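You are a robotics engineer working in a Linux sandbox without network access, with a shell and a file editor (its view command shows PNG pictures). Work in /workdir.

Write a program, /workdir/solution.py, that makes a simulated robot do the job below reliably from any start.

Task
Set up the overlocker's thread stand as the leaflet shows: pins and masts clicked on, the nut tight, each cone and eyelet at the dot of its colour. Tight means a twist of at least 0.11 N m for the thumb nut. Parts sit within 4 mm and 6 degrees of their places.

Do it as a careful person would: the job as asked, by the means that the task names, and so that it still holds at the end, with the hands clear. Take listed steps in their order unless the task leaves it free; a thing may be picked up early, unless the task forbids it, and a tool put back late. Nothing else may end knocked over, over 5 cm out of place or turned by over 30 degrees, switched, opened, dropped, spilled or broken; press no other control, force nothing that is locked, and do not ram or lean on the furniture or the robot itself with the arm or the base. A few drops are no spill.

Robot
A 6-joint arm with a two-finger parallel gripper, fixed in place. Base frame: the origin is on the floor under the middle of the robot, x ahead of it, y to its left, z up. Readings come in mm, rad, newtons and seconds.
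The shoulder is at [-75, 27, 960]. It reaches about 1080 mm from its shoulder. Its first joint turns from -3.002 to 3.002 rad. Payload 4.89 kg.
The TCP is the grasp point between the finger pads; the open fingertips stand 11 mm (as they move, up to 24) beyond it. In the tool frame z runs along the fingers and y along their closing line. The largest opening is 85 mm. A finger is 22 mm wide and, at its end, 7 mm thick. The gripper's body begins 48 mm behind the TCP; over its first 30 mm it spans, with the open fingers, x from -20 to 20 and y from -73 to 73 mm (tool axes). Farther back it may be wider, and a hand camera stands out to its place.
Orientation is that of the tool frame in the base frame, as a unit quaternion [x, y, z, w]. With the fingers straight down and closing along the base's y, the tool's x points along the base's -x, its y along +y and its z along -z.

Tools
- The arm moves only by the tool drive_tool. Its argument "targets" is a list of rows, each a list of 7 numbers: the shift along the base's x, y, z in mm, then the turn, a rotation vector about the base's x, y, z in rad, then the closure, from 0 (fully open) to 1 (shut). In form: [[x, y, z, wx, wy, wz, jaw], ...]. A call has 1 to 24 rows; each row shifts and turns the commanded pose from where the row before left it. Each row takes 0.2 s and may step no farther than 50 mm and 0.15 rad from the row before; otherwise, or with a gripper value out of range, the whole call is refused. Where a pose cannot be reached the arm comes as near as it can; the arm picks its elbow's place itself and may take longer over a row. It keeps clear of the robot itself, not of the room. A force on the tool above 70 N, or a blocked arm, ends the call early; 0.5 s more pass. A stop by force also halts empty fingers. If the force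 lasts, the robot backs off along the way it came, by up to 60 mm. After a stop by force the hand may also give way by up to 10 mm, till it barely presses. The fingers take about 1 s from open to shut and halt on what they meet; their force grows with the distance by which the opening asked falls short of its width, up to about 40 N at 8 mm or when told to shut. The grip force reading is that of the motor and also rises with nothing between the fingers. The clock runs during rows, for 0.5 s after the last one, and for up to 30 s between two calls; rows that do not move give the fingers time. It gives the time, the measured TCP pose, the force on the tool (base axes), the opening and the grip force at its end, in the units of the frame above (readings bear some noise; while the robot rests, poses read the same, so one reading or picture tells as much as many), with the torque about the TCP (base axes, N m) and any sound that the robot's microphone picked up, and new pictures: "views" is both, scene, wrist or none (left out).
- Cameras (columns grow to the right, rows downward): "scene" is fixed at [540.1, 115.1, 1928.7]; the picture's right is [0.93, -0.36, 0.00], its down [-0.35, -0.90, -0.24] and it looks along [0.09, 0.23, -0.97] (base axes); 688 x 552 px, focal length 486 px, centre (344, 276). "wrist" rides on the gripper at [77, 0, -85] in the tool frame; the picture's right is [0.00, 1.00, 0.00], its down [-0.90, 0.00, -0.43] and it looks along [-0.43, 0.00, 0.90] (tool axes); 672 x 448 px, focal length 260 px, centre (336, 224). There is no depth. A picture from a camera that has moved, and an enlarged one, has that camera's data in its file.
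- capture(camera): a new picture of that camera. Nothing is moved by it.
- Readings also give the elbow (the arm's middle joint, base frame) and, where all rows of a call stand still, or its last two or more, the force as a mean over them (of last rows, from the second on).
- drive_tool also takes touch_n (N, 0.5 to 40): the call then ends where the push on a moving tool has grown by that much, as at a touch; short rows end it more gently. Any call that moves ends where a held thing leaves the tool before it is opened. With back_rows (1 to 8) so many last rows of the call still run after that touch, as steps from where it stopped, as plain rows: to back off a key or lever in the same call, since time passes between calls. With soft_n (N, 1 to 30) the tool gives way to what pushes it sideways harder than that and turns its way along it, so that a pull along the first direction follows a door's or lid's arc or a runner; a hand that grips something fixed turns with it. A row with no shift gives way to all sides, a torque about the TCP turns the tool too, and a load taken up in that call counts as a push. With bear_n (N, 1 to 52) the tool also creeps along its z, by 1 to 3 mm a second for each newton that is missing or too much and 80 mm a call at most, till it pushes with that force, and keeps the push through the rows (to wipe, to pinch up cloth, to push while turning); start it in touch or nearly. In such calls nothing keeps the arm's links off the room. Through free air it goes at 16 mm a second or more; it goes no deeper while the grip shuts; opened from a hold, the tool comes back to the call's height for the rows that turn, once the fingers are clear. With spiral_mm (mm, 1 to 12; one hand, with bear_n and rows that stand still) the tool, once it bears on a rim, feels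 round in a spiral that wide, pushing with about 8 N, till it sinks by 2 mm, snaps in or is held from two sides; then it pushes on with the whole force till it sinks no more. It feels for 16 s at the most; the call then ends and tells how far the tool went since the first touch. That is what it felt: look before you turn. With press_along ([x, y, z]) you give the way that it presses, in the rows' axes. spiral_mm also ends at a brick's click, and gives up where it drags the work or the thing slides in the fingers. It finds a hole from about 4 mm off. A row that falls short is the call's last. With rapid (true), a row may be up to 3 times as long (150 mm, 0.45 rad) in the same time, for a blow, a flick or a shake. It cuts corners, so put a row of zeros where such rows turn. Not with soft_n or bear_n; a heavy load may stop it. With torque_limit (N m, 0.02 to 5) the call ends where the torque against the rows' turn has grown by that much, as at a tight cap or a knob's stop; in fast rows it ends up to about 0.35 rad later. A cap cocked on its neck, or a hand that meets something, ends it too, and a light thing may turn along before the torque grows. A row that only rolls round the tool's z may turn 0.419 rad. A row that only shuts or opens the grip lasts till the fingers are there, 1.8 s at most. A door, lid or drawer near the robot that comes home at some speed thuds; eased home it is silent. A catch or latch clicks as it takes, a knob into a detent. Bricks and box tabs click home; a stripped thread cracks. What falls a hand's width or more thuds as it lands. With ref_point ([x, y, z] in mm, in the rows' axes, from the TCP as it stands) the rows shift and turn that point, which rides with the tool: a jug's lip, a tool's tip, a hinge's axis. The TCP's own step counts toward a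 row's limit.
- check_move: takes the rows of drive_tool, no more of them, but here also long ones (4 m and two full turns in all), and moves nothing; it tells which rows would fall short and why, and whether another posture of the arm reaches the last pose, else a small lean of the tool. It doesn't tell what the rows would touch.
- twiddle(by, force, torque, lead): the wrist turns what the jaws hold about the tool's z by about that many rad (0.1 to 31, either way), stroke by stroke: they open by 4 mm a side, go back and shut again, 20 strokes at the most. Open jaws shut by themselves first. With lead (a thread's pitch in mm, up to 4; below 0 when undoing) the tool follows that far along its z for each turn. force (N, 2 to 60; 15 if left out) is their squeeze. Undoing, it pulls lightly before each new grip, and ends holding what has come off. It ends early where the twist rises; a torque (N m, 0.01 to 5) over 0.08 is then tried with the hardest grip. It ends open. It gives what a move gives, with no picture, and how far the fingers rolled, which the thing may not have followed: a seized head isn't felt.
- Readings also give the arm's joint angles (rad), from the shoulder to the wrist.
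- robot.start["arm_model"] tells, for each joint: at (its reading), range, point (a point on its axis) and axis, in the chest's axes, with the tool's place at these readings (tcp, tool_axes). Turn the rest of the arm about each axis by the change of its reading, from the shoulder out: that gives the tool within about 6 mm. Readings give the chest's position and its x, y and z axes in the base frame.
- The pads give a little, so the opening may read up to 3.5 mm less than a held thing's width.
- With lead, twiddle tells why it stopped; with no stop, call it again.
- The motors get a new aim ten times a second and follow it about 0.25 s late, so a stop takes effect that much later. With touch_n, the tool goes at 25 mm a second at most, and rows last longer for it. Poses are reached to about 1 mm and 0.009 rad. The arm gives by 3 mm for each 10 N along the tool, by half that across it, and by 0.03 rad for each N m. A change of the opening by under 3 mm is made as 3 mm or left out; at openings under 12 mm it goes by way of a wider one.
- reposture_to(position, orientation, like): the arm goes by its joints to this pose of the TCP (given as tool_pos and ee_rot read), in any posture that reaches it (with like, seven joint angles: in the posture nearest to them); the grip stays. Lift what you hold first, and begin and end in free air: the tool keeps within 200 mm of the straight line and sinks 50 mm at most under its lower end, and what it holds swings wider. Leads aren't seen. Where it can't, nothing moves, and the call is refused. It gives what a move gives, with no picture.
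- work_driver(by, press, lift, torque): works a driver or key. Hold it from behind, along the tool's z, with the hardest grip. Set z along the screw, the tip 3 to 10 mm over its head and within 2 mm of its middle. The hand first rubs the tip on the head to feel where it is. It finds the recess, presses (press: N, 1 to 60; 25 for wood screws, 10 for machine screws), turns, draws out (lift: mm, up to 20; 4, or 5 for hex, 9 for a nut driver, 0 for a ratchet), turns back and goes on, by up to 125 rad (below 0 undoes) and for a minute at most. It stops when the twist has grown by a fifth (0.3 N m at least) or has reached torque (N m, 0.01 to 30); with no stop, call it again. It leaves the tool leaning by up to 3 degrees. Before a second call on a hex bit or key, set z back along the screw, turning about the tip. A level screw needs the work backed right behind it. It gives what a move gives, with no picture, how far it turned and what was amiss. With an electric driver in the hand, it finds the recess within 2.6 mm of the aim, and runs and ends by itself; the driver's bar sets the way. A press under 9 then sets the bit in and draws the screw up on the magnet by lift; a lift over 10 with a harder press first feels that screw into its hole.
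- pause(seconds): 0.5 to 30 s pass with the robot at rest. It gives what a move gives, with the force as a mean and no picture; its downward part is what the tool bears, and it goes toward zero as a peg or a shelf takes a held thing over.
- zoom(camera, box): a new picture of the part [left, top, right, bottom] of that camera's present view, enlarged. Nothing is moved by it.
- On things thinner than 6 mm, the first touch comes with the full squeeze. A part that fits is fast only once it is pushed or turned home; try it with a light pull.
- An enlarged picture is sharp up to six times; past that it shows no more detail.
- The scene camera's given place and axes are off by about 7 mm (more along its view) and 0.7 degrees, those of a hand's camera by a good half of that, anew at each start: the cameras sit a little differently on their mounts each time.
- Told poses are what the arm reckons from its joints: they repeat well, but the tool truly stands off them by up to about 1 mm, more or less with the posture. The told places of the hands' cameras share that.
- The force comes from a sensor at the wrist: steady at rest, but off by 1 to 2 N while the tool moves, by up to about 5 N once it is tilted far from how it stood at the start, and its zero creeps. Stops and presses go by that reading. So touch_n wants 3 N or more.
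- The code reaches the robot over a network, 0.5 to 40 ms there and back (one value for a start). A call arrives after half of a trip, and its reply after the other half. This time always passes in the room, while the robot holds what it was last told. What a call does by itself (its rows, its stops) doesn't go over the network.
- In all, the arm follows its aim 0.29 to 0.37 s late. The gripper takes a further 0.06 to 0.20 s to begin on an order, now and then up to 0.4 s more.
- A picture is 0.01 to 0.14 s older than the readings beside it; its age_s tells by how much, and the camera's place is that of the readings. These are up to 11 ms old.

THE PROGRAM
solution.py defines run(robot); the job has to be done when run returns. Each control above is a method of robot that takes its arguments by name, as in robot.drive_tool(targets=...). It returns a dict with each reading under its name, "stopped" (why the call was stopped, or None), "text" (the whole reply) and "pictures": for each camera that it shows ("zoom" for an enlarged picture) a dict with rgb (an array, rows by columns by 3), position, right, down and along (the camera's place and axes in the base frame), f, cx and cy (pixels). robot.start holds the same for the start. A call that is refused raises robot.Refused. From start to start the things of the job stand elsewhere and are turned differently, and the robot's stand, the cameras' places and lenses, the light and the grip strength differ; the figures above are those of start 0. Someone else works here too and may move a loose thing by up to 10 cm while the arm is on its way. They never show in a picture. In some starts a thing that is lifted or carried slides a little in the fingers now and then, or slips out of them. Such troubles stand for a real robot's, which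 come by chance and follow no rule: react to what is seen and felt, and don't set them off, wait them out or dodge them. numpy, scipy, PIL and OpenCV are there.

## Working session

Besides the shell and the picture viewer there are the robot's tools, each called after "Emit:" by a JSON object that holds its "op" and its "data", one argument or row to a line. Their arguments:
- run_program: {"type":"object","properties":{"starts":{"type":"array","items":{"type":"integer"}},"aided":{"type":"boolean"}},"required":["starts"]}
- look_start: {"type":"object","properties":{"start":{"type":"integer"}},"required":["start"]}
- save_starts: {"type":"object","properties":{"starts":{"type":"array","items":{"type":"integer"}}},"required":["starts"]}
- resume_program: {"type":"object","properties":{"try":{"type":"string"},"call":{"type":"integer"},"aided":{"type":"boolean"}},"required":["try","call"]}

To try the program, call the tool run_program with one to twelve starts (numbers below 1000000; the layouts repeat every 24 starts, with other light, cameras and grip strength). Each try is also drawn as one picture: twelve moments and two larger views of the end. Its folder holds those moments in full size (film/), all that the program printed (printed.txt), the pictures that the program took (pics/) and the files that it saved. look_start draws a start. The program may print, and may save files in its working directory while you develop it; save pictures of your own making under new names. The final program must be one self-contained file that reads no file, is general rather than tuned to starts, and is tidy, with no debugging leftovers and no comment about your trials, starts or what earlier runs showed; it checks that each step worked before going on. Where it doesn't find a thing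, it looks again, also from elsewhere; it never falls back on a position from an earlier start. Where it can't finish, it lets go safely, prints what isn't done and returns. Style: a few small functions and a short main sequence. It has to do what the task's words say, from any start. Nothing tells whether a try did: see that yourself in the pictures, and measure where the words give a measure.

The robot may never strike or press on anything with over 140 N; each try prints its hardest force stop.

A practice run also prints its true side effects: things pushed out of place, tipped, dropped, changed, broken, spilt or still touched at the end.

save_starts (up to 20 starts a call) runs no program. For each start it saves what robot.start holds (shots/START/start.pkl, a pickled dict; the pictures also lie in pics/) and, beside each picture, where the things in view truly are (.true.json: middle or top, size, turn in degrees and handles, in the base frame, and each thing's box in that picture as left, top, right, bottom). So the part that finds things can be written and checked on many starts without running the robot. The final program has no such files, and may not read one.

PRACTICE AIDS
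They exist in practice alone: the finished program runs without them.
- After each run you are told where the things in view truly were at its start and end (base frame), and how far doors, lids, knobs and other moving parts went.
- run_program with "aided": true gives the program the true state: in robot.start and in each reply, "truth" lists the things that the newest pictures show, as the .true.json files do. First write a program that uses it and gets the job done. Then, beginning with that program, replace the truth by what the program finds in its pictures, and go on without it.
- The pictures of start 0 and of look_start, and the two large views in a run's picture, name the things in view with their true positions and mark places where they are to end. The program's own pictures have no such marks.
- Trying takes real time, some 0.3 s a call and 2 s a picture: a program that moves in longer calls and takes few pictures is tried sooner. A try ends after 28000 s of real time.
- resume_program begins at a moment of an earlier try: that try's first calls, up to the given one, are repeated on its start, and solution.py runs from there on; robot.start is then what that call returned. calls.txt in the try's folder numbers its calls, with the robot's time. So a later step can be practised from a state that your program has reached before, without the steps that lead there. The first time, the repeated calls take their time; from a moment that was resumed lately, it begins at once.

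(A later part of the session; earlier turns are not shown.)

```bash
cd /workdir && cat src/f_job.py
```

```text
# ---------------------------------------------------------------- the job

THREAD, PITCH = 6.0, 1.0          # the length and pitch of the thread that the nut runs down
NUT_PRESS, NUT_TWIST = 16.0, 0.19  # N and N m; tight is 0.11 N m and over
OVERRUN = 4.0                      # how far past its seat a part is sent, so as to feel it
MOST_MOVES, MOST_SETBACKS = 16, 6  # for one seat; setbacks in a row
MOST_SEATINGS = 26                 # for the sixteen parts, some of which may have to go on again
STROKE = 2.75                      # the wrist's roll to either side


def dots_in(view, base):
    """The middles of the base's dots that a view shows whole: in the base's frame, and in pixels."""
    pose = locate(view, BASE, base, base, [12, 12, 10, 0, 0, 0.03])[0]
    found = []
    for mark in BASE.marks:
        _, normals, _, weights = matches = edge_matches(view, Part("dot", [], [mark]), pose, 3)
        if len(normals) > 15 and norm(normals.mean(0)) < 0.25:
            shift = np.linalg.lstsq(np.c_[normals * weights[:, None], weights], misfit(view, pose, matches))[0][:2]
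            middle = mark.corners.mean(0)
            found.append(np.r_[middle, view.project(apply(pose, middle))[0] - shift])
    return np.reshape(found, (-1, 5))


def fit_camera(views, base):
    """The hand camera's error on its mount and the base's pose, from views of the base's dots."""
    def unpack(values):
        return twist(values[:6]), frame(values[6:9]) @ base @ turn(UP, values[9])

    def errors(values):
        mount, pose = unpack(values)
        return np.concatenate([replace(view, pose=view.pose @ mount).project(apply(pose, seen[:, :3])) - seen[:, 3:]
                               for view, seen in zip(views, dots)])

    def residuals(values):
        return np.r_[errors(values).ravel(), values[:6] / [30, 30, 30, 0.06, 0.06, 0.06]]

    dots = [dots_in(view, base) for view in views]
    values = least_squares(residuals, np.zeros(10), x_scale="jac").x
    values = least_squares(residuals, values, loss="cauchy", f_scale=0.3, x_scale="jac").x
    print("   camera", values[:3], values[3:6] / DEG, "base", unpack(values)[1][:3, 3], np.sort(norm(errors(values)))[::-3])  #DEV
    if (norm(errors(values)) < 0.6).sum() < 15:
        raise Setback("the views of the base do not agree")
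    return unpack(values)


class Job:
    """The steps of the work, each with the check that it worked."""

    def __init__(self, robot):
        self.arm = Arm(robot)
        self.room = Room(View.of(robot.start, "scene"))
        self.has_bearings = False
        self.held = None        # the thing in the hand
        self.hold = None        # its pose in the tool frame
        self.held_width = 0.0
        self.tries_to_slide = 5

    # ------------------------------------------------------------ getting about

    @property
    def bulk(self):
        """The hand's opening and its load."""
        return (self.arm.width, (self.held.part, self.hold)) if self.held else (self.arm.opening, None)

    def travel_to_joints(self, joints, then=(), margin=0.0):
        """Goes to a posture, and then on along a given path; the less room there is, the slower."""
        arm, obstacles = self.arm, Obstacles(self.room, self.held)
        obstacles.level += margin
        opening, load = self.bulk
        path = np.array([*obstacles.route(arm.joints, joints, opening, load), *then])
        gaps = minimum_filter1d([obstacles.clearance(stop, opening, load=load) for stop in path], 9)
        arm.follow(path, np.clip(2 * gaps, 10, 32 if load else 48))

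    def travel(self, tool):
        joints = joints_for(tool)
        if np.isinf(posture_cost(joints)):
            raise Setback("a place is out of reach")
        self.travel_to_joints(joints)

    def park(self):
        """Folds the arm away, to one side of the table."""
        swivel = min(self.room.heading + 0.9, JOINT_HIGH[0])
        self.travel_to_joints(np.array([swivel, -0.08, 2.03, 1.95, np.pi / 2, 0]))

    def overviews(self):
        """Views from the hand as it swings high over the table, looking first to the left and then to the right."""
        room, views = self.room, []
        for side, swing in product((1, -1), (0.5, 0.05, -0.35)):
            over = frame([580, 0, room.level + 400 - SHOULDER[2]]) @ turn(UP, side * np.pi / 2) @ turn(EY, np.pi)
            joints = joints_for(frame(SHOULDER) @ turn(UP, room.heading + side * swing) @ over)
            self.travel_to_joints(np.clip(joints, JOINT_LOW, JOINT_HIGH))
            views.append(self.arm.hand_view()[0])
        return views

    def look_at(self, target):
        """Takes the hand's camera to a view of a point and returns that view."""
        poses = viewpoints(target, (0, 20, -20, 40, -40), (210, 260, 330))
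        joints, obstacles = joints_for(poses), Obstacles(self.room)
        costs = posture_cost(joints) + abs(joints - self.arm.joints) @ [0, 0, 0, 3, 3, 3]
        costs += norm((poses @ CAMERA)[:, :3, 3] - target) / 6
        _, k = cheapest(costs, lambda k: 0 if obstacles.clearance(joints[k], FULL_OPENING) > ROOMY - 1 else np.inf)
        if k is None:
            raise Setback("a place cannot be looked at")
        self.travel_to_joints(joints[k])
        return self.arm.hand_view()[0]

    def look_round(self, target, count):
        """Views of a point from as many sides as can be, keeping well above things that are not known."""
        poses = viewpoints(target, (0, 22, -22, 40, -40), (280, 330, 400))
        joints, obstacles = joints_for(poses), Obstacles(self.room)
        costs = posture_cost(joints) + 30 * (norm((poses @ CAMERA)[:, :3, 3] - target) > 350)
        fit = [k for k in np.argsort(costs)[:np.isfinite(costs).sum()]
               if poses[k, 2, 3] > self.room.level + 185 and obstacles.clearance(joints[k], FULL_OPENING) > ROOMY - 1]
        if len(fit) < count:
            raise Setback("a place cannot be looked at")
        fit, chosen, views = fit[:max(24, (costs[fit] < 19).sum())], fit[:1], []
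        traits = np.c_[unit((poses @ CAMERA)[:, :3, 3] - target), joints[:, 5] / 8]
        while len(chosen) < count:
            chosen.append(max(fit, key=lambda k: norm(traits[chosen] - traits[k]).min()))
        for k in chosen[:1] + sorted(chosen[1:], key=lambda k: joints[k, 5]):
            self.travel_to_joints(joints[k], margin=120)
            views.append(self.arm.hand_view()[0])
        return views

    # ------------------------------------------------------------ finding things

    def get_bearings(self):
        """Finds the base, sets the cameras right on it and measures the table's height; then finds the parts."""
        room, arm = self.room, self.arm
        arm.mount = np.eye(4)
        self.park()
        overviews = self.overviews()
        room.note_wood(overviews)
        grounds = [room.ground(view) for view in overviews]
        room.base.pose = room.base_in(grounds)
        room.map_table(grounds)
        if room.base.pose is None:
            raise Setback("the base is not in sight")
        grounds.clear()
        views = self.look_round(apply(room.base.pose, np.array([0, DOT_Y / 2, PLATE]))[0], 6)
        room.track_base(room.ground(views[0]))
        arm.mount, room.base.pose = fit_camera(views, room.base.pose)
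        room.level = room.base.pose[2, 3]
        views = self.set_scene_right() + [replace(view, pose=view.pose @ arm.mount) for view in overviews]
        LOOKED(self, views, room.centre, None)  #DEV
        grounds = [room.ground(view) for view in views]
        room.recognise(grounds)
        room.bare[:] = 0
        room.map_table(grounds)
        self.has_bearings = True

    def set_scene_right(self):
        """Sets the fixed camera right on the base, if it looks down steeply enough; returns its view, if so."""
        room = self.room
        room.scene_fix = None
        if View.of(self.arm.robot.start, "scene").pose[2, 2] > -0.8:
            return []
        self.park()
        view = self.arm.scene_view(np.eye(4), sharp=True)
        room.note_wood([view])
        seen = room.base_in([room.ground(view)])
        if seen is None or norm(between(seen, room.base.pose)) > 70:
            return []
        room.scene_fix = room.base.pose @ inv(seen)
        return [replace(view, pose=room.scene_fix @ view.pose)]

    def survey(self, by_hand=False):
        """Looks over the whole table, with the fixed camera or with the hand's."""
        room = self.room
        if by_hand or room.scene_fix is None:
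            views = self.overviews()
        else:
            self.park()
            views = [self.arm.scene_view(room.scene_fix, sharp=True)]
        grounds = [room.ground(view) for view in views]
        room.recognise(grounds)
        room.map_table(grounds)

    def glance(self):
        """Sees, from where the arm is, that nothing has been moved; returns the hand's view."""
        room, lost = self.room, self.room.lost
        if room.scene_fix is not None:
            room.track(room.ground(self.arm.scene_view(room.scene_fix, sharp=False)))
        view = self.arm.hand_view()[0]
        room.track(room.ground(view))
        if room.lost != lost:
            raise Setback("something has been moved")
        return view

    def scrutinise(self, target, doubtful=None):
        """Looks from several sides at a point: for lost things, a doubtful one, and parts that have left their seats."""
        room, views = self.room, self.look_round(target, 5)
        LOOKED(self, views, target, doubtful)  #DEV
        if doubtful:
            doubtful.lose()
        grounds = [room.ground(view) for view in views]
        for ground in grounds:
            room.track(ground)
        room.seek(grounds, target)
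        for thing in reversed(room.things):
            if thing.seat and room.is_topmost(thing):
                scores = [self.measure(view, thing, [5, 5, 0, 0, 0, 0])[1] for view in views
                          if self.unhidden(view, thing).shows(view.project(thing.points)).mean() > 0.7]
                print(f"      on seat {thing.part.name} {np.array(scores)}")  #DEV
                if len(scores) > 1 and np.mean(scores) < 0.35:
                    thing.lose()

    def search(self, part):
        """Looks for the lost things: from high up, where they were last, and then all over the table."""
        room = self.room
        self.survey(by_hand=True)
        places = [thing.trace for thing in room.lost if thing.trace is not None] + [room.base.middle]
        places += sorted(room.spots, key=lambda spot: norm(spot - places[0]))
        while room.lost and places:
            with suppress(Setback):
                self.scrutinise(places[0])
            places = [place for place in places if norm(place - places[0]) > (280 if place[2] == room.level else 100)]
        for thing in room.lost:
            thing.elusive = True
        if not any(thing.part is part for thing in room.loose) and any(thing.part is part for thing in room.lost):
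            raise Setback(f"no {part.name} is to be seen")

    def unhidden(self, view, thing):
        """A view without what stands in front of a thing."""
        depth = view.local(thing.middle)[2] + 10
        others = [other for other in self.room.known if other not in (thing, self.room.base)
                  and (thing.part is BASE or view.local(other.middle)[2] < depth)]
        return view.without([shape for other in others for shape in other.shapes])

    def measure(self, view, thing, spread):
        """Fits a thing's outline to a view; returns pose and score."""
        return locate(self.unhidden(view, thing), thing.part, thing.pose, frame(thing.middle), spread)

    def examine(self, thing):
        """Measures a loose thing from near by, and its neighbours with it; from several sides if one will not do."""
        room, in_doubt = self.room, self.room.is_astray(thing) or thing.setbacks > 2
        for _ in range(3):
            if in_doubt:
                self.scrutinise(thing.middle, thing)
            if thing.pose is None:
                raise Setback(f"the {thing.part.name} is not where it was")
            if thing.seat or room.is_astray(thing):
                return
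            expected, in_doubt = thing.middle, False
            view = self.look_at(expected)
            room.recognise([room.ground(view)])
            if thing.pose is not None and norm(thing.middle - expected) < 40:
                turns = thing.part.sides or not thing.upright
                pose, score = self.measure(view, thing, [4, 4, 0, 0, 0, 0.1 * bool(turns)])
                print(f"   examine {thing.part.name} {score:.2f} {thing.middle} moved {thing.middle - expected} {TRUTH(thing)}")  #DEV
                in_doubt = score < 0.5
                if not in_doubt:
                    thing.pose = pose
                    if thing.part is NUT:
                        thing.pose = right_way_round(view, thing)
                    return
        raise Setback(f"the {thing.part.name} cannot be made out")

    def shows(self, view, thing, least):
        """Tells if a view shows a thing where it is thought to be."""
        pose, score = self.measure(view, thing, [6, 6, 0, 0, 0, 0])
        print(f"   confirm {thing.part.name} {score:.2f} {between(thing.pose, pose)[:2]} {TRUTH(thing)}")  #DEV
        return score > least and norm(between(thing.pose, pose)) < 4

    def measure_base(self, view):
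        pose, score = self.measure(view, self.room.base, [5, 5, 0, 0, 0, 0.03])
        print(f"   base {score:.2f} {between(self.room.base.pose, pose)[[0, 1, 5]] * [1, 1, 1 / DEG]}")  #DEV
        if score < 0.55:
            raise Setback("the base is not where it was")
        self.room.move_base(pose)

    def measure_hold(self, view, tool):
        """Sees how far the upright thing in the hand has slid down between the fingers, unless they hide it."""
        part, expected = self.held.part, tool @ self.hold
        pose, score = locate(view, part, expected, np.eye(4), [0, 0, 14, 0, 0, 0])
        print(f"   hold {score:.2f} slide {pose[2, 3] - expected[2, 3]:.1f} {len(outline(view, part, expected)[0])}")  #DEV
        if score > 0.4:
            self.hold = inv(tool) @ pose
        elif len(outline(view, part, expected)[0]) > LEAST_OUTLINE + 3:
            raise Setback(f"the {part.name} does not sit in the hand as it should")

    # ------------------------------------------------------------ handling things

    def take(self, thing, move):
        """Grips a thing and lifts it off the table."""
        arm = self.arm
        arm.grip(move.width + move.askew + STRADDLE)
        self.travel(raised(move.pick, rise_over(move.pick, arm.opening, thing.points)))
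        expected = thing.pose
        view, thing.pose = self.glance(), expected
        if not self.shows(view, thing, 0.3):
            raise Setback(f"the {thing.part.name} is not where it should be")
        self.close_on(move.pick, move.width, thing.part.name, move.askew)
        slip = between(move.pick, arm.pose)
< truncated lines 295-331 >
...out)
        if Obstacles(self.room).clearance(arm.joints, FULL_OPENING) > 8:
            arm.grip(FULL_OPENING)

    def set_down(self, goal):
        """Puts the thing in the hand on the table."""
        arm, thing = self.arm, self.held
        tool = goal @ inv(self.hold)
        self.travel(raised(tool, 25))
        if not arm.move(raised(tool, -15), touch_n=3):
            raise Setback(f"the {thing.part.name} did not come down on the table")
        print(f"   down {between(tool, arm.pose)[:3]}")  #DEV
        self.check_hold()
        self.let_go()
        error = (thing.pose - goal)[:3, 3]
        thing.pose = frame(error * [1, 1, 0]) @ goal
        if error[2] > 8:
            thing.lose()

    def approach(self, seat, hover):
        """Carries the part to a tool pose over its seat; returns the path that leads back out from there, if any."""
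        if not seat.covered:
            return self.travel(hover)
        passages = list(Obstacles(self.room, self.held).passages(hover, entries_to(self.room, seat), *self.bulk))
        if not passages:
            raise Setback("the arm finds no clear way in")
        _, leg = max(passages, key=lambda passage: min(passage[0], 12))
        self.travel_to_joints(leg[0], then=leg)
        return leg[::-1]

    def back_out(self, path):
        if path is not None:
            self.arm.move(skeleton(path[0])[-1])
            self.arm.follow(path, np.full(len(path), 30))

    def put_on(self, seat, goal):
        """Brings the part in the hand home on its seat and lets go of it."""
        arm, room, thing, part = self.arm, self.room, self.held, seat.part
        offset = inv(room.seat_pose(seat)) @ goal
        drop = part.depth - offset[2, 3]
        way_out = self.approach(seat, raised(goal, drop + HOVER) @ inv(self.hold))
        for attempt in range(3):
            self.check_hold()
            view, tool = arm.hand_view()
            self.measure_hold(view, tool)
            self.measure_base(view)
            home = room.seat_pose(seat) @ offset @ inv(self.hold)
            arm.settle(raised(home, drop + 6))
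            short = THREAD if part is NUT else OVERRUN if offset[2, 3] > 1 else 0
            if self.push_home(part, raised(home, short), rim=home[2, 3] + drop - 4 if attempt else np.inf):
                thing.fast = part is not NUT or self.tighten(home)
                self.let_go(way_out)
                thing.seat, thing.pose = seat, room.seat_pose(seat)
                return self.check_seated(thing)
            self.check_hold()
            arm.move(raised(home, drop + HOVER))
        self.back_out(way_out)
        raise Setback(f"the {part.name} did not go home")

    def push_home(self, part, home, rim):
        """Lowers the part and pushes it, feeling round for the hole if it stops above rim; tells if it is home."""
        def is_home():
            return "snap" in arm.sounds if part.clicks else arm.pose[2, 3] < home[2, 3] + 2.5

        arm = self.arm
        arm.sounds = ""
        for _ in range(3):
            arm.move(raised(home, -OVERRUN), touch_n=4)
            touch = arm.pose[2, 3]
            print(f"   touch {between(home, arm.pose)[:3]} {arm.reading['ft_force']} {arm.reading['ft_torque']}")  #DEV
            if self.still_holds() and (part.clicks or not is_home()):
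                arm.press(part.push, **{"spiral_mm": 3} if touch > rim else {})
                print(f"   pressed {between(home, arm.pose)[:3]} {arm.reading['ft_force']} {arm.sounds}")  #DEV
            if is_home() or arm.pose[2, 3] > touch - 3 or not self.still_holds():
                break
        return self.still_holds() and is_home()

    def tighten(self, home):
        """Screws the nut down, stroke by stroke, until it is tight."""
        arm = self.arm
        left = 2 * np.pi * THREAD / PITCH
        for _ in range(14):
            start = arm.joints[5]
            if self.stroke(left - 2 * np.pi * 2 / PITCH):
                return left < np.pi * THREAD / PITCH
            left -= arm.joints[5] - start
            arm.grip(self.held_width + RELEASE)
            height = home[2, 3] + 4 + max(left, 0) * PITCH / (2 * np.pi)
            arm.move(frame([*home[:2, 3], height], arm.pose[:3, :3]))
            arm.drive(rolls(-STROKE - arm.joints[5], 0.4) + STILL)
            arm.settle(frame([*home[:2, 3], height], arm.pose[:3, :3]))
            arm.grip(0)
            if not self.still_holds():
                break
        return False

    def stroke(self, free):
        """Turns the nut, fast for the first free rad, pressing so that the masts stay clicked; tells if it is tight."""
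        arm = self.arm
        slack, start, twist_felt = arm.reading, arm.joints[5], 0.0
        arm.drive(STILL * 3, bear_n=NUT_PRESS)
        for _ in range(30):
            arm.drive(rolls(0.06, 0.03), bear_n=NUT_PRESS)
            twist_felt = arm.reading["ft_torque"][2] - slack["ft_torque"][2]
            ahead = STROKE - arm.joints[5]
            print(f"      roll {arm.joints[5]:.2f} z {arm.pose[2, 3]} twist {twist_felt:.2f} {arm.reading['ft_force']} {arm.width} {arm.sounds}")  #DEV
            if twist_felt > NUT_TWIST or ahead < 0.15:
                break
            if twist_felt < 0.06:
                rate = 0.35 if start + free > STROKE else 0.12
                arm.drive(rolls(ahead - 0.1, rate), bear_n=NUT_PRESS, torque_limit=0.07)
        arm.ease(slack)
        return twist_felt > NUT_TWIST

    def check_seated(self, thing):
        """Sees that a part has stayed on its seat; if not, it counts as lost."""
        view = self.look_at(thing.middle)
        self.measure_base(view)
        if not self.shows(view, thing, 0.5):
            self.scrutinise(thing.middle)
        if not thing.seat:
            raise Setback(f"the {thing.part.name} did not stay on its seat")
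        self.room.recognise([self.room.ground(view)])

    # ------------------------------------------------------------ the leaflet's steps

    def advance(self, seat):
        """Makes one move toward filling a seat: puts its part on or in a better place, or clears the way."""
        def effort(thing):
            if room.is_astray(thing):
                return 400 * thing.setbacks - 1000
            move = plan(room, thing, seat)
            return 300 * thing.setbacks + (move.cost if move else 1000)

        room = self.room
        if self.arm.unclicked:
            return self.press_stacks()
        if any(not thing.elusive for thing in room.lost) or all(thing.part is not seat.part for thing in room.loose):
            return self.search(seat.part)
        if self.tries_to_slide and seat.part is PIN and norm((room.post[:3, 3] - SHOULDER)[:2]) > NUT_REACH:
            return self.draw_near()
        things = [thing for thing in room.loose if thing.part is seat.part or room.is_astray(thing)]
        thing = min(things, key=effort) if len(things) > 1 else things[0]
        thing.setbacks += 1
        self.examine(thing)
        if thing.seat or not (thing.part is seat.part or room.is_astray(thing)):
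            return
        move = plan(room, thing, seat)
        if not move:
            return self.make_room(thing)
        print(f"   plan {thing.part.name} cost {move.cost:.0f} w {move.width} askew {move.askew} up {move.goal[2, 2]:.0f} seat {bool(move.seat)} lean {np.degrees(np.arccos(-move.pick[2, 2] * .99999)):.0f}->{np.degrees(np.arccos(-(move.goal @ move.grasp)[2, 2] * .99999)):.0f} q {joints_for(move.pick)} -> {joints_for(move.goal @ move.grasp)}")  #DEV
        self.take(thing, move)
        if move.seat:
            self.put_on(move.seat, move.goal)
        else:
            self.set_down(move.goal)
        thing.setbacks, thing.elusive = 0, False

    def draw_near(self):
        """Slides the base a little toward the robot, so that an upright hand will reach the top of the mast."""
        arm, room = self.arm, self.room
        self.tries_to_slide -= 1
        view = self.look_at(room.post[:3, 3])
        room.recognise([room.ground(view)])
        self.measure_base(view)
        tool, shift = plan_slide(room)
        gaps = {thing: room.off_plate(thing.points - shift).min() for thing in room.loose}
        if tool is None or min(gaps.values()) < TIGHT:
            return self.clear_away(sorted(gaps, key=gaps.get)[:3])
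        arm.grip(POST_WIDTH + STRADDLE)
        self.travel(raised(tool, 35))
        self.measure_base(self.glance())
        self.close_on(tool, POST_WIDTH, "post of the base")
        hold = inv(arm.pose) @ room.base.pose
        stopped = arm.move(frame(shift) @ arm.pose, touch_n=15)
        print(f"   slide {shift} {stopped} {arm.reading['ft_force']} {arm.reading['ft_torque']}")  #DEV
        room.move_base(frame(((arm.pose @ hold - room.base.pose)[:3, 3]) * [1, 1, 0]) @ room.base.pose)
        arm.grip(POST_WIDTH + RELEASE)
        self.lift(40)
        arm.grip(FULL_OPENING)
        self.tries_to_slide *= bool(stopped)
        self.measure_base(self.look_at(room.base.middle))

    def clear_away(self, things):
        """Moves the first of some things that can be taken to a free spot; tells if one was."""
        for thing in things:
            self.examine(thing)
            move = plan_move(self.room, thing, free_spots(self.room, thing, thing.tilt))
            if move:
                self.take(thing, move)
                self.set_down(move.goal)
                return True
        return False

    def make_room(self, thing):
        """Moves the nearest neighbour away from a thing that cannot be taken, or else drags the thing itself."""
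        room, near = self.room, cKDTree(thing.points)
        gaps = {other: near.query(other.points)[0].min() for other in room.loose if other is not thing}
        reach = 15 if room.is_astray(thing) else 90
        if self.clear_away(sorted((other for other in gaps if gaps[other] < reach), key=gaps.get)):
            return
        tool, shift = plan_drag(room, thing)
        print(f"   drag {thing.part.name} at {tool[:3, 3]} along {tool[:3, 2]} by {shift}")  #DEV
        self.touch(tool)
        self.arm.drive([np.r_[shift / 10, 0, 0, 0]] * 10, bear_n=4, press_along=[0, 0, -1])
        print(f"   dragged {self.arm.pose[:3, 3]} {self.arm.reading['ft_force']} {self.arm.stopped}")  #DEV
        thing.pose = frame(shift) @ thing.pose
        self.lift(50)
        self.arm.grip(FULL_OPENING)
        self.scrutinise(thing.middle, thing)

    def touch(self, tool):
        """Brings the shut fingertips down on something that they should meet at a tool pose."""
        self.arm.grip(0)
        self.travel(raised(tool, 25))
        if not self.arm.move(raised(tool, -10), touch_n=3):
            raise Setback("the fingertips met nothing")

    def press_stacks(self):
        """Presses on the top of each pin and of the mast, so that what has popped off clicks on again."""
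        room, arm = self.room, self.arm
        tops = {thing.seat.place[:2]: thing for thing in room.things if thing.seat and thing.part is not HOLDER}
        for thing in sorted(tops.values(), key=lambda thing: -thing.middle[2]):
            with suppress(Setback):
                if not thing.seat.covered:
                    self.touch(plan_touch(room, thing, apply(thing.pose, 2 * thing.part.middle), [(0 * UP, 0)])[0])
                    arm.press(MAST.push)
                    self.lift()
        arm.unclicked = False
        arm.grip(FULL_OPENING)
        self.scrutinise(room.base.middle)

    def put_aside(self):
        """Sets the thing in the hand down on a free spot, in any way that it will rest."""
        arm, room, thing = self.arm, self.room, self.held
        self.lift()
        thing.pose = arm.pose @ self.hold
        for tilt in thing.part.rests:
            goal = best_goal(Obstacles(room, thing), thing.part, inv(self.hold), arm.width, free_spots(room, thing, tilt))[1]
            if goal is not None:
                return self.set_down(goal)
        raise Setback(f"there is no place for the {thing.part.name}")

    def free_hand(self):
        """Gets the hand empty and up from the table."""
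        arm = self.arm
        if self.still_holds():
            with suppress(Setback):
                return self.put_aside()
        if self.still_holds():
            arm.move(raised(arm.pose, self.room.level + 15 - arm.pose[2, 3]), touch_n=3)
            self.let_go()
        elif self.held:
            self.held.pose = arm.pose @ self.hold
            self.held.lose()
            self.held = None
        arm.grip(max(arm.width + RELEASE, arm.opening))
        self.lift(60)

    def recover(self, setbacks):
        """Frees the hand and takes stock, with a close look at the stand if the trouble was there or has come back."""
        place = self.arm.pose[:3, 3]
        self.free_hand()
        if self.has_bearings:
            if setbacks > 1 or self.room.off_plate(place) < 80:
                with suppress(Setback):
                    self.scrutinise(self.room.base.middle)
            self.survey()

    def persist(self, action, is_done):
        """Repeats an action until its aim is reached, starting afresh after each setback; tells if it was."""
        setbacks = 0
        for _ in range(MOST_MOVES):
            if is_done() or setbacks == MOST_SETBACKS:
                break
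            try:
                if setbacks:
                    self.recover(setbacks)
                    if is_done():
                        break
                CHECKPOINT(self)  #DEV
                action()
                setbacks = 0
            except (Setback, self.arm.robot.Refused) as setback:
                print(f"Setback: {setback}.")
                SETBACK(self)  #DEV
                setbacks += 1
        return is_done()

    def fill(self, seat):
        """Works on a seat for as long as it is the next one; tells if the work may go on."""
        return self.persist(partial(self.advance, seat),
                            lambda: self.room.open_seats[:1] != [seat] and not self.arm.unclicked)

    def withdraw(self):
        """Takes the arm, with its hand empty, away from the stand."""
        for _ in range(3):
            with suppress(Setback, self.arm.robot.Refused):
                if self.held:
                    self.free_hand()
                return self.park()
            self.lift(60)

    def report(self):
        undone = [f"{thing.part.name} not on" for thing in self.room.things if not thing.seat]
        undone += [f"{thing.part.name} not tight" for thing in self.room.things if thing.seat and not thing.fast]
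        print(f"Not done: {', '.join(undone)}." if undone else "The thread stand is set up.")


def run(robot):
    job = Job(robot)
    if RESTORE(job) or job.persist(job.get_bearings, lambda: job.has_bearings):
        for _ in range(MOST_SEATINGS):
            if not job.room.open_seats or not job.fill(job.room.open_seats[0]):
                break
    job.withdraw()
    job.report()
```

```bash
cd /workdir && cat src/c_room.py src/e_arm.py; cat dev/lib.py dev/hooks.py; ls runs/034_start39 | head -50
```

```text
MAP_CELLS, MAP_CELL = 1000, 3.0   # of the map round the robot: cells along a side, and their size


class Room:
    """What is known of the table and of the things on it."""

    def __init__(self, scene):
        self.level = USUAL_TABLE_HEIGHT
        aim = scene.cast(scene.pose[:3, 3] + scene.pose[:3, 2], self.level)
        self.centre = (SHOULDER + EASY_REACH * unit((aim - SHOULDER) * [1, 1, 0])) * [1, 1, 0] + self.level * UP
        self.wood = {}              # the table's colour to each camera
        self.scene_fix = None       # from the fixed camera's told pose to its true one; None if it is of no use
        self.bare = np.zeros((MAP_CELLS, MAP_CELLS), np.uint8)   # where the table's top has been seen
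        self.clutter = self.spots = np.zeros((0, 3))
        self.insets = np.zeros(0)   # how far each spot is from the table's edge
        self.base = Thing(BASE)
        self.things = [Thing(seat.part) for step in LEAFLET for seat in step]

    @property
    def heading(self):
        return np.arctan2(*(self.centre - SHOULDER)[1::-1])

    @property
    def known(self):
        return [thing for thing in [self.base] + self.things if thing.pose is not None]

    @property
    def loose(self):
        return [thing for thing in self.things if thing.pose is not None and not thing.seat]

    @property
    def lost(self):
        return [thing for thing in self.things if thing.pose is None]

    @property
    def open_seats(self):
        """The open seats of the leaflet's first unfinished step, the farthest from the shoulder first."""
        filled = [thing.seat for thing in self.things]
        seats = next(filter(None, ([seat for seat in step if seat not in filled] for step in LEAFLET)), [])
        outward = (self.base.pose[:3, 3] - SHOULDER) @ self.base.pose[:3, 0]
        return sorted(seats, key=lambda seat: -seat.place[0] * outward)

    @property
    def post(self):
        """The pose of the foot of the base's post."""
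        return self.base.pose @ frame([0, POST_Y, PLATE])

    def seat_pose(self, seat):
        return self.base.pose @ frame(seat.place)

    def is_topmost(self, thing):
        """Tells if no later part has been put on over a seated one."""
        later = self.things[self.things.index(thing) + 1:]
        return not any(other.seat and other.part is not thing.part and other.seat.place[:2] == thing.seat.place[:2]
                       for other in later)

    def is_astray(self, thing):
        """Tells if a loose thing is anywhere but at rest on the bare table."""
        points = thing.points
        return (self.off_plate(points).min() < 8 or abs(points[:, 2].min() - self.level) > 1.5
                or abs(thing.slant - thing.tilt) > 1)

    def move_base(self, pose):
        self.base.pose = pose
        for thing in self.things:
            if thing.seat:
                thing.pose = self.seat_pose(thing.seat)

    def off_plate(self, points):
        """How far these points are from the base's plate, seen from above."""
        local = (points - self.base.pose[:3, 3]) @ self.base.pose[:3, :2]
        return norm(np.maximum(abs(local) - BASE.boxes[0, 1, :2], 0))

    def level_at(self, point):
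        return self.level + PLATE * (self.off_plate(point) == 0)

    def peril(self, places):
        """How bad a fall from these places would be; a thing should end neither on the stand nor off the table."""
        height = np.maximum(places[..., 2] - self.level, 0)
        scatter = 40 + 0.7 * height
        distance, nearest = cKDTree(self.spots[:, :2]).query(places[..., :2])
        to_edge = np.minimum(self.insets[nearest] - distance, FARTHEST - norm((places - SHOULDER)[..., :2]))
        return height / 50 + 4 * np.exp(-self.off_plate(places) / scatter) + 8 * np.exp(-to_edge / scatter)

    def note_wood(self, views):
        """Takes the table's colour from what one camera's views show round its middle."""
        span = np.arange(-250, 251, 10)
        places, samples = self.centre + np.stack(np.meshgrid(span, span, [0]), -1)[:, :, 0], []
        for view in views:
            pixels = view.project(places)
            samples.append(sample(colour_features(view.rgb, 2), pixels)[view.shows(pixels)])
        self.wood[views[0].camera] = np.median(np.concatenate(samples), 0)

    def ground(self, view):
        bounds = self.centre - 1000, self.centre + 1000
        if len(self.spots):
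            bounds = self.spots.min(0) - 350, self.spots.max(0) + 350
        return Ground(view, self.level, bounds, self.wood[view.camera])

    def base_in(self, grounds):
        """The base's pose as the best of some pictures shows it, or None."""
        found = [(ground.match(BASE, pose, 2)[0], pose, ground)
                 for ground in grounds for pose in ground.search(BASE, lambda point: self.level)]
        score, pose, ground = max(found, key=lambda t: t[0], default=(0, None, None))
        print(f"   base in {np.sort([t[0] for t in found])[::-1][:6]}")  #DEV
        return locate(ground.view, BASE, pose, pose, [4, 4, 0, 0, 0, 0.03])[0] if score > RECOGNISED else None

    def track_base(self, ground):
        """Keeps the base's pose where the picture bears it out, else looks for it anew."""
        score, pose = ground.follow(BASE, self.base.pose, 3)
        if score < RECOGNISED - 0.1 or norm(apply(pose, BASE.points) - self.base.points).max() > 7:
            pose = self.base_in([ground])
            if pose is not None:
                self.move_base(pose)

    def track(self, ground):
        """Brings the things that a picture shows up to date, and takes them out of it."""
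        if ground.share_seen(self.base) > 0.8:
            self.track_base(ground)
        for thing in sorted(self.known, key=lambda thing: (thing is not self.base, -thing.points[:, 2].max())):
            if thing in self.loose and not self.is_astray(thing):
                self.update(ground, thing)
            if thing.pose is not None:
                ground.explain(thing)

    def update(self, ground, thing):
        """Follows a loose thing that has shifted, and counts it as lost where the table shows in its place."""
        bare = ground.share_bare(thing)
        score, pose = ground.follow(thing.part, thing.pose, 6) if ground.share_seen(thing) > 0.85 else (GONE, None)
        print(f"   follow {thing.part.name} {score:.2f} bare {bare:.2f}") if score < .6 and score != GONE or bare > .4 else 0  #DEV
        if score > RECOGNISED:
            if norm(apply(pose, thing.part.points) - thing.points).max() * ground.view.scale(thing.middle) > 1.5:
                thing.pose = pose
        elif bare > (0.15 if score < GONE else 0.55):
            thing.lose()

    def recognise(self, grounds):
        """Tracks the known things in some pictures, and looks in them for lost ones that are at rest."""
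        for ground in grounds:
            self.track(ground)
        for kinds, ground in product((CONES.values(), [BAR, HOLDER], [MAST, EXTENSION, NUT], [PIN]), grounds):
            found = [Thing(part, pose) for part in kinds if any(thing.part is part for thing in self.lost)
                     for pose in ground.search(part, self.level_at)]
            for guess in sorted(found, key=lambda guess: -verdict(grounds, guess) - guess.part.radius / 400):
                thing = next((thing for thing in self.lost if thing.part is guess.part), None)
                if thing and verdict(grounds, guess) > RECOGNISED:
                    thing.pose = guess.pose
                    print(f"   found {thing.part.name} {verdict(grounds, guess):.2f} {thing.middle} {thing.slant:.0f} {TRUTH(thing)}")  #DEV
                    for other in grounds:
                        other.explain(thing)

    def seek(self, grounds, target):
        """Looks in several pictures at once for lost things round a point, however they may lie."""
        span, heights = np.arange(-300, 300, 5), np.arange(self.level + 8, max(target[2] + 30, self.level + 130), 8)
        places = np.stack(np.meshgrid(target[0] + span, target[1] + span, heights), -1).reshape(-1, len(heights), 3)
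        places = places[cKDTree(self.spots[:, :2]).query(places[:, 0, :2])[0] < 80]
        for thing in sorted(self.lost, key=lambda thing: -thing.part.radius):
            best = RECOGNISED - 0.1 * thing.elusive
            for place in sightings(grounds, thing.part.anchor, places):
                pose = fit_any_way(grounds, thing.part, place)
                support = np.sort([ground.support(Thing(thing.part, pose)) for ground in grounds])[-3:].mean()
                print(f"      fit {thing.part.name} {support:.2f} {pose[:3, 3]}")  #DEV
                if support > best:
                    best, thing.pose = support, pose
                if best > BEYOND_DOUBT:
                    break
            if thing.pose is not None:
                print(f"   sought {thing.part.name} {best:.2f} {thing.middle} slant {thing.slant:.0f} {TRUTH(thing)}")  #DEV
                self.settle(thing)
                print(f"   settled {thing.middle} slant {thing.slant:.0f} astray {self.is_astray(thing)} seat {bool(thing.seat)} {TRUTH(thing)}")  #DEV
                for ground in grounds:
                    ground.explain(thing)

    def settle(self, thing):
        """Rounds a measured pose off to one of rest, or to an open seat that the thing has slid on to by itself."""
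        pivot, error = frame(thing.middle), (thing.tilt - thing.slant) * DEG
        pose = pivot @ turn(unit(cross(UP, thing.pose[:3, 2])), error) @ inv(pivot) @ thing.pose
        if norm(apply(pose, thing.part.points) - thing.points).max() < 4:
            thing.pose = pose
        height = (thing.points[:, 2] - self.level_at(thing.points)).min()
        if abs(height) < 5:
            thing.pose = raised(thing.pose, -height)
        for seat in self.open_seats:
            slides_on = seat.part is thing.part and (seat.part is HOLDER or seat.covered)
            if slides_on and thing.slant < 1 and norm((self.seat_pose(seat) - thing.pose)[:3, 3]) < 5:
                thing.seat, thing.pose = seat, self.seat_pose(seat)

    def map_table(self, grounds):
        """Notes the free spots of the table, and as clutter all that borders it but its front edge."""
        corner = np.array([-MAP_CELLS * MAP_CELL / 2] * 2 + [self.level])
        places = corner + MAP_CELL * np.dstack([*np.indices(self.bare.shape)[::-1], 0 * self.bare])
        under, top, hull = np.zeros((3, MAP_CELLS, MAP_CELLS), np.uint8)
        for ground in grounds:
            self.bare |= sample(np.uint8(ground.wood), ground.cells(places))
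        for thing in self.known:
            fill(under, (thing.points - corner)[:, :2] / MAP_CELL)
        self.bare |= grown(under, 12 / MAP_CELL)
        bare = cv2.morphologyEx(self.bare, cv2.MORPH_OPEN, np.ones((5, 5)))
        border = max(cv2.findContours(bare, cv2.RETR_EXTERNAL, cv2.CHAIN_APPROX_NONE)[0], key=cv2.contourArea)
        cv2.fillPoly(top, [border], 1)
        fill(hull, border[:, 0])
        rim = places[border[::4, 0, 1], border[::4, 0, 0]]
        inward = rim + 45 * unit((SHOULDER - rim) * [1, 1, 0])
        rim = rim[sample(hull, (inward - corner)[None, :, :2] / MAP_CELL)[0] > 0]
        self.clutter = (rim[:, None] + np.arange(10, CLUTTER_HEIGHT, 25)[:, None] * UP).reshape(-1, 3)
        insets = cv2.distanceTransform(top, cv2.DIST_L2, 5)[::7, ::7] * MAP_CELL
        self.spots, self.insets = places[::7, ::7][insets > 75], insets[insets > 75]
        self.centre = self.spots.mean(0)


# ---------------------------------------------------------------- the arm

STILL = [np.zeros(6)]
GIVE = 0.38   # mm that the arm yields for each N


def rolls(angle, rate):
    """Rows that turn an upright tool clockwise, by no more than rate each."""
    count = int(abs(angle) / rate) + 1
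    return [np.r_[0, 0, 0, -angle / count * UP]] * count


class Arm:
    """The robot's controls, in terms of poses."""

    def __init__(self, robot):
        self.robot, self.reading = robot, robot.start
        self.opening = FULL_OPENING   # as asked for
        self.mount = np.eye(4)        # from the hand camera's told pose to its true one
        self.unclicked = False        # a part has been heard to pop off
        self.stopped, self.sounds = None, ""

    @property
    def pose(self):
        return frame(self.reading["tool_pos"], Rotation.from_quat(self.reading["ee_rot"]).as_matrix())

    @property
    def joints(self):
        return np.delete(self.reading["joint angles"], 2)

    @property
    def width(self):
        return max(self.reading["gripper_width"], 0)

    def call(self, control, **arguments):
        self.reading = getattr(self.robot, control)(**arguments)
        heard = str(self.reading.get("heard", ""))
        self.sounds, self.unclicked = self.sounds + heard, self.unclicked or "pop" in heard
        self.stopped = self.reading["stopped"] or ("out of reach" if "out of reach" in self.reading["text"] else None)
        return self.stopped

    def drive(self, rows, **options):
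        """Runs rows of shifts and turns; returns why they were stopped, if they were."""
        targets = [[*map(float, row), 1 - self.opening / FULL_OPENING] for row in rows]
        for first in range(0, len(targets), 24):
            stopped = self.call("drive_tool", targets=targets[first:first + 24], **options)
            if stopped:
                return stopped
        return None

    def move(self, *poses, **options):
        """Goes through poses in straight lines; returns why it was stopped, if it was."""
        rows = []
        for step in (between(a, b) for a, b in pairwise([self.pose, *poses])):
            count = int(max(norm(step[:3]) / 49, norm(step[3:]) / 0.148)) + 1
            rows += [step / count] * count
        return self.drive(rows + STILL * ("touch_n" not in options), **options)

    def follow(self, path, strides):
        """Goes along a path of joint angles, in rows of about the given lengths."""
        poses = [self.pose]
        tools = skeleton(path)[-1]
        for (pose, after), stride in zip(pairwise(tools), strides):
            step = between(poses[-1], after)
            if norm(step[:3]) > stride or norm(step[3:]) > stride / 325:
                poses.append(pose)
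        if self.move(*poses[1:], tools[-1]):
            raise Setback(f"the arm stopped short ({self.stopped})")
        if abs(self.joints - path[-1]).max() > 0.25:
            raise Setback("the arm did not get where it was sent")

    def settle(self, goal):
        """Moves to a pose and takes out what it can of the error that remains."""
        for _ in range(3):
            if self.move(goal):
                raise Setback(f"the arm stopped short ({self.stopped})")
            if norm(between(self.pose, goal) * [1, 1, 0.3, 70, 70, 70]) < 0.7:
                return

    def press(self, force, **options):
        """Pushes straight down with a force, then eases off again."""
        before = self.reading
        self.drive(STILL * 6, bear_n=force, press_along=[0, 0, -1], **options)
        print(f"      bear {self.reading['tool_pos']} {self.reading['ft_force']} {self.reading['ft_torque']} {self.stopped}")  #DEV
        self.ease(before)

    def ease(self, before):
        """Takes off the push that has built up since an earlier reading."""
        push = max(self.reading["ft_force"][2] - before["ft_force"][2], 0)
        self.drive([np.r_[GIVE * push * UP, 0, 0, 0]] + STILL)

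    def grip(self, opening):
        self.opening = float(np.clip(opening, 0, FULL_OPENING))
        self.drive(STILL * 3)

    def hand_view(self):
        """A picture from the hand, and the tool's pose as it was taken."""
        view = View.of(self.robot.capture(camera="wrist"), "wrist")
        tool = view.pose @ inv(CAMERA)
        view.pose = view.pose @ self.mount
        return view.without(apply(tool, box_corners(hand_boxes(self.width)))), tool

    def scene_view(self, fix, sharp):
        """A picture from the fixed camera; a sharp one is pieced together from four enlargements."""
        view = View.of(self.robot.capture(camera="scene"), "scene")
        if sharp:
            height, width = view.hidden.shape
            rgb = np.float32(cv2.resize(view.rgb, None, fx=2, fy=2))
            for x, y in product((0, width // 2), (0, height // 2)):
                tile = self.robot.zoom(camera="scene", box=[x, y, x + width // 2, y + height // 2])
                tile = cv2.resize(tile["pictures"]["zoom"]["rgb"], (width, height))
                window = rgb[2 * y:2 * y + height, 2 * x:2 * x + width]
                window[:] = tile * (blurred(window, 8) + 4) / (blurred(tile, 8) + 4)
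            view = View(rgb, np.zeros(rgb.shape[:2], np.uint8), view.pose, 2 * view.f, 2 * view.centre + 0.5, "scene")
        view.pose = fix @ view.pose
        *limbs, tool = skeleton(self.joints)
        ends = [SHOULDER, *limbs, tool[:3, 3] - 100 * tool[:3, 2]]
        cube = box_corners(np.array([[[-55] * 3, [55] * 3]]))[0]
        hand = apply(tool, box_corners(hand_boxes(self.width) + [[-10], [10]]))
        return view.without([*hand, *(np.r_[a + cube, b + cube] for a, b in pairwise(ends))])


import pickle,time,sys,glob,os,json
exec(''.join(open(f).read() for f in sorted(glob.glob('/workdir/src/*.py'))))
np.set_printoptions(precision=2, suppress=True, linewidth=220)
TRUTH=lambda t:''
CHECKPOINT=SETBACK=LOOKED=lambda *j:0
PARTS={p.name:p for p in [BASE,PIN,HOLDER,MAST,EXTENSION,BAR,NUT,*CONES.values()]}
SEATS=[s for st in LEAFLET for s in st]
def pic(f):
    j=json.load(open(f[:-4]+'.json')); j['rgb']=cv2.imread(f)[...,::-1].copy(); return j
def viewof(f): c='wrist' if 'wrist' in f else 'scene'; return View.of(dict(pictures={c:pic(f)}),c)
def hand(f,mount=np.eye(4),width=85):
    v=viewof(f); tool=v.pose@inv(CAMERA); v.pose=v.pose@mount
    return v.without(apply(tool,box_corners(hand_boxes(width)))),tool
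def state(f):
    st=pickle.load(open(f,'rb')); r=Room.__new__(Room); vars(r).update({k:v for k,v in st["room"].items() if k!="heading"}); r.base=Thing(BASE,st['base'])
    if not isinstance(r.wood,dict): r.wood=dict(wrist=r.wood,scene=r.wood)
    r.things=[Thing(PARTS[n],p,None if s is None else SEATS[s]) for n,p,s in st['things']]
    return r,st
def draw(v,items,out,k=3,box=None):
    im=cv2.resize(np.uint8(np.clip(v.rgb,0,255))[...,::-1],None,fx=k,fy=k,interpolation=cv2.INTER_CUBIC)
    allp=[]
    for n,(part,pose) in enumerate(items):
        p=outline(v,part,pose)[0]
        px=(v.project(apply(pose,p))+.5)*k-.5; allp.append(px)
        for x,y in px: cv2.circle(im,(int(x*16),int(y*16)),12,[(255,0,255),(0,255,0),(0,0,255)][n%3],-1,cv2.LINE_AA,4)
    if box is True:
        p=np.concatenate(allp); lo=np.maximum(p.min(0)-20*k,0).astype(int); hi=(p.max(0)+20*k).astype(int); im=im[lo[1]:hi[1],lo[0]:hi[0]]
    elif box: im=im[box[1]*k:box[3]*k,box[0]*k:box[2]*k]
    cv2.imwrite(out,im)
import zlib
def fits(run):
    out=[]
    ps=[(f,json.load(open(f[:-4]+'.json'))) for f in sorted(glob.glob(f"runs/{run}/pics/*wrist.png"),key=lambda f:int(os.path.basename(f).split("_")[0]))]
    with open(f'runs/{run}/fits.pkl','rb') as f:
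        while True:
            try: d=pickle.load(f)
            except EOFError: break
            out.append(d)
    calls=sorted({d['call'] for d in out})
    res=[]; k=0; last=None
    for d in out:
        if d['call']!=last:
            k0=k
            while k<len(ps) and (norm(np.array(ps[k][1]['position'])-d['cam'][:3,3])>8 or norm(np.array(ps[k][1]['along'])-d['cam'][:3,2])>.02): k+=1
            if k==len(ps): k=k0; continue
            cur=k; k+=1; last=d['call']
        v=viewof(ps[cur][0]); d['tool']=v.pose@inv(CAMERA); v.pose=d['cam']; v.hidden=np.frombuffer(zlib.decompress(d['hidden']),np.uint8).reshape(448,672).copy()
        d['view']=v; d['file']=ps[cur][0]; d['part']=PARTS[d['part']]; res.append(d)
    return res
def look(f):
    r,st=state(f); vs=[View(*v) for v in st['views']]
    return r,vs,st


# ---- development hooks
import pickle, base64, time, traceback, zlib
np.set_printoptions(precision=2, suppress=True, linewidth=220)
_D = dict(calls=0, truth=[], t0=time.time(), n=0)
_PARTS = {p.name: p for p in [BASE, PIN, HOLDER, MAST, EXTENSION, BAR, NUT, *CONES.values()]}
_SEATS = [s for step in LEAFLET for s in step]
def TRUTH(thing):
    if not _D['truth']: return ''
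    t = min(_D['truth'], key=lambda t: norm(np.array(t['centre']) - thing.middle))
    return f"| true {t['name']} {np.array(t['centre']) - thing.middle} yaw {t['yaw']} tilt {t.get('tilt')} z {t.get('foot_top_z')}"
def CHECKPOINT(job):
    r = job.room
    st = dict(room={k: v for k, v in vars(r).items() if k not in ('things', 'base')}, base=r.base.pose, mount=job.arm.mount, opening=job.arm.opening,
              things=[(t.part.name, t.pose, _SEATS.index(t.seat) if t.seat else None) for t in r.things], reading={k: v for k, v in job.arm.reading.items() if k != 'pictures'})
    pickle.dump(st, open(f"state{_D['calls']}.pkl", 'wb'))
    print(f"@call {_D['calls']} clock {job.arm.reading['clock']} real {time.time() - _D['t0']:.0f} cpu {time.process_time():.0f}")
    if STOP_AFTER is not None:
        _D['n'] += 1
        if _D['n'] > STOP_AFTER: raise SystemExit
def RESTORE(job):
    if not STATE: return False
    st = pickle.loads(zlib.decompress(base64.b64decode(STATE))); r = job.room
    vars(r).update(st['room']); r.base.pose = st['base']; job.arm.mount = st['mount']; job.arm.opening = st['opening']; job.arm.reading = st['reading']
    for t, (n, p, s) in zip(r.things, st['things']): t.pose, t.seat = p, None if s is None else _SEATS[s]
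    _D['calls'] = CALL0
    return True
class _Spy:
    def __init__(s, robot):
        s.robot, s.Refused, s.start = robot, robot.Refused, robot.start
        if STATE: s.start = dict(s.start, pictures=dict(scene=dict(rgb=np.full((40, 40, 3), 99, np.uint8), position=[0, 0, 2000], right=[1, 0, 0], down=[0, -1, 0], along=[0, 0, -1], f=1, cx=1, cy=1)))
    def __getattr__(s, name):
        def call(**kw):
            r = getattr(s.robot, name)(**kw); _D['calls'] += 1; _D['last'] = r.get('text')
            if r.get('pictures') and 'truth' in r: _D['truth'] = r['truth']
            if r.get('stopped') and 'touch_n' not in kw and 'bear_n' not in kw or r.get('heard') not in (None, 'snap'): print('   !', _D['calls'], name, r['stopped'], r.get('heard'))
            return r
        return call
_run = run
def run(robot):
    try: _run(_Spy(robot))
    except SystemExit: pass
    except Exception: print(traceback.format_exc()[-700:], _D.get('last'))
    print(f"end calls {_D['calls']} real {time.time() - _D['t0']:.0f} cpu {time.process_time():.0f} mem {__import__('resource').getrusage(0).ru_maxrss // 1000}")
_locate = locate
def locate(view, part, pose, pivot, spread, *a, **k):
    out = _locate(view, part, pose, pivot, spread, *a, **k)
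    with open('fits.pkl', 'ab') as f:
        pickle.dump(dict(call=_D['calls'], cam=view.pose, hidden=zlib.compress(view.hidden.tobytes(), 1), part=part.name, pose=pose, pivot=pivot, spread=spread, out=out, truth=_D['truth']), f)
    return out
_restore = RESTORE
def RESTORE(job):
    ok = _restore(job)
    if ok: job.room.move_base(job.room.base.pose)
    return ok
def SETBACK(job):
    _D['s'] = _D.get('s', 0) + 1
    print('   last:', str(_D.get('last'))[:300].replace('\n', ' | '))
    if _D['s'] > MAX_SETBACKS: raise SystemExit
_restore2 = RESTORE
def RESTORE(job):
    ok = _restore2(job); job.has_bearings = ok
    return ok
def _room_state(r):
    return dict(room={k: v for k, v in vars(r).items() if k not in ('things', 'base')}, base=r.base.pose, things=[(t.part.name, t.pose, _SEATS.index(t.seat) if t.seat else None) for t in r.things])
def LOOKED(job, views, target, doubtful):
    print(f"   look round {target} call {_D['calls']}")
    pickle.dump(dict(_room_state(job.room), views=[(np.uint8(np.clip(v.rgb, 0, 255)), v.hidden, v.pose, v.f, v.centre, v.camera) for v in views], target=target, doubtful=doubtful and job.room.things.index(doubtful), truth=_D['truth']), open(f"look{_D['calls']}.pkl", 'wb'))
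calls.txt
film
film.png
fits.pkl
look194.pkl
look216.pkl
look227.pkl
look248.pkl
look259.pkl
look280.pkl
look291.pkl
look312.pkl
look323.pkl
look345.pkl
look35.pkl
look356.pkl
look378.pkl
look389.pkl
look411.pkl
look422.pkl
look444.pkl
look455.pkl
look477.pkl
look488.pkl
look510.pkl
look521.pkl
look543.pkl
look554.pkl
look576.pkl
look587.pkl
look609.pkl
look620.pkl
look642.pkl
look653.pkl
look675.pkl
pics
printed.txt
solution.py
state0.pkl
state120.pkl
state136.pkl
state152.pkl
state172.pkl
state194.pkl
state216.pkl
state248.pkl
state280.pkl
state312.pkl
state345.pkl
state35.pkl
```

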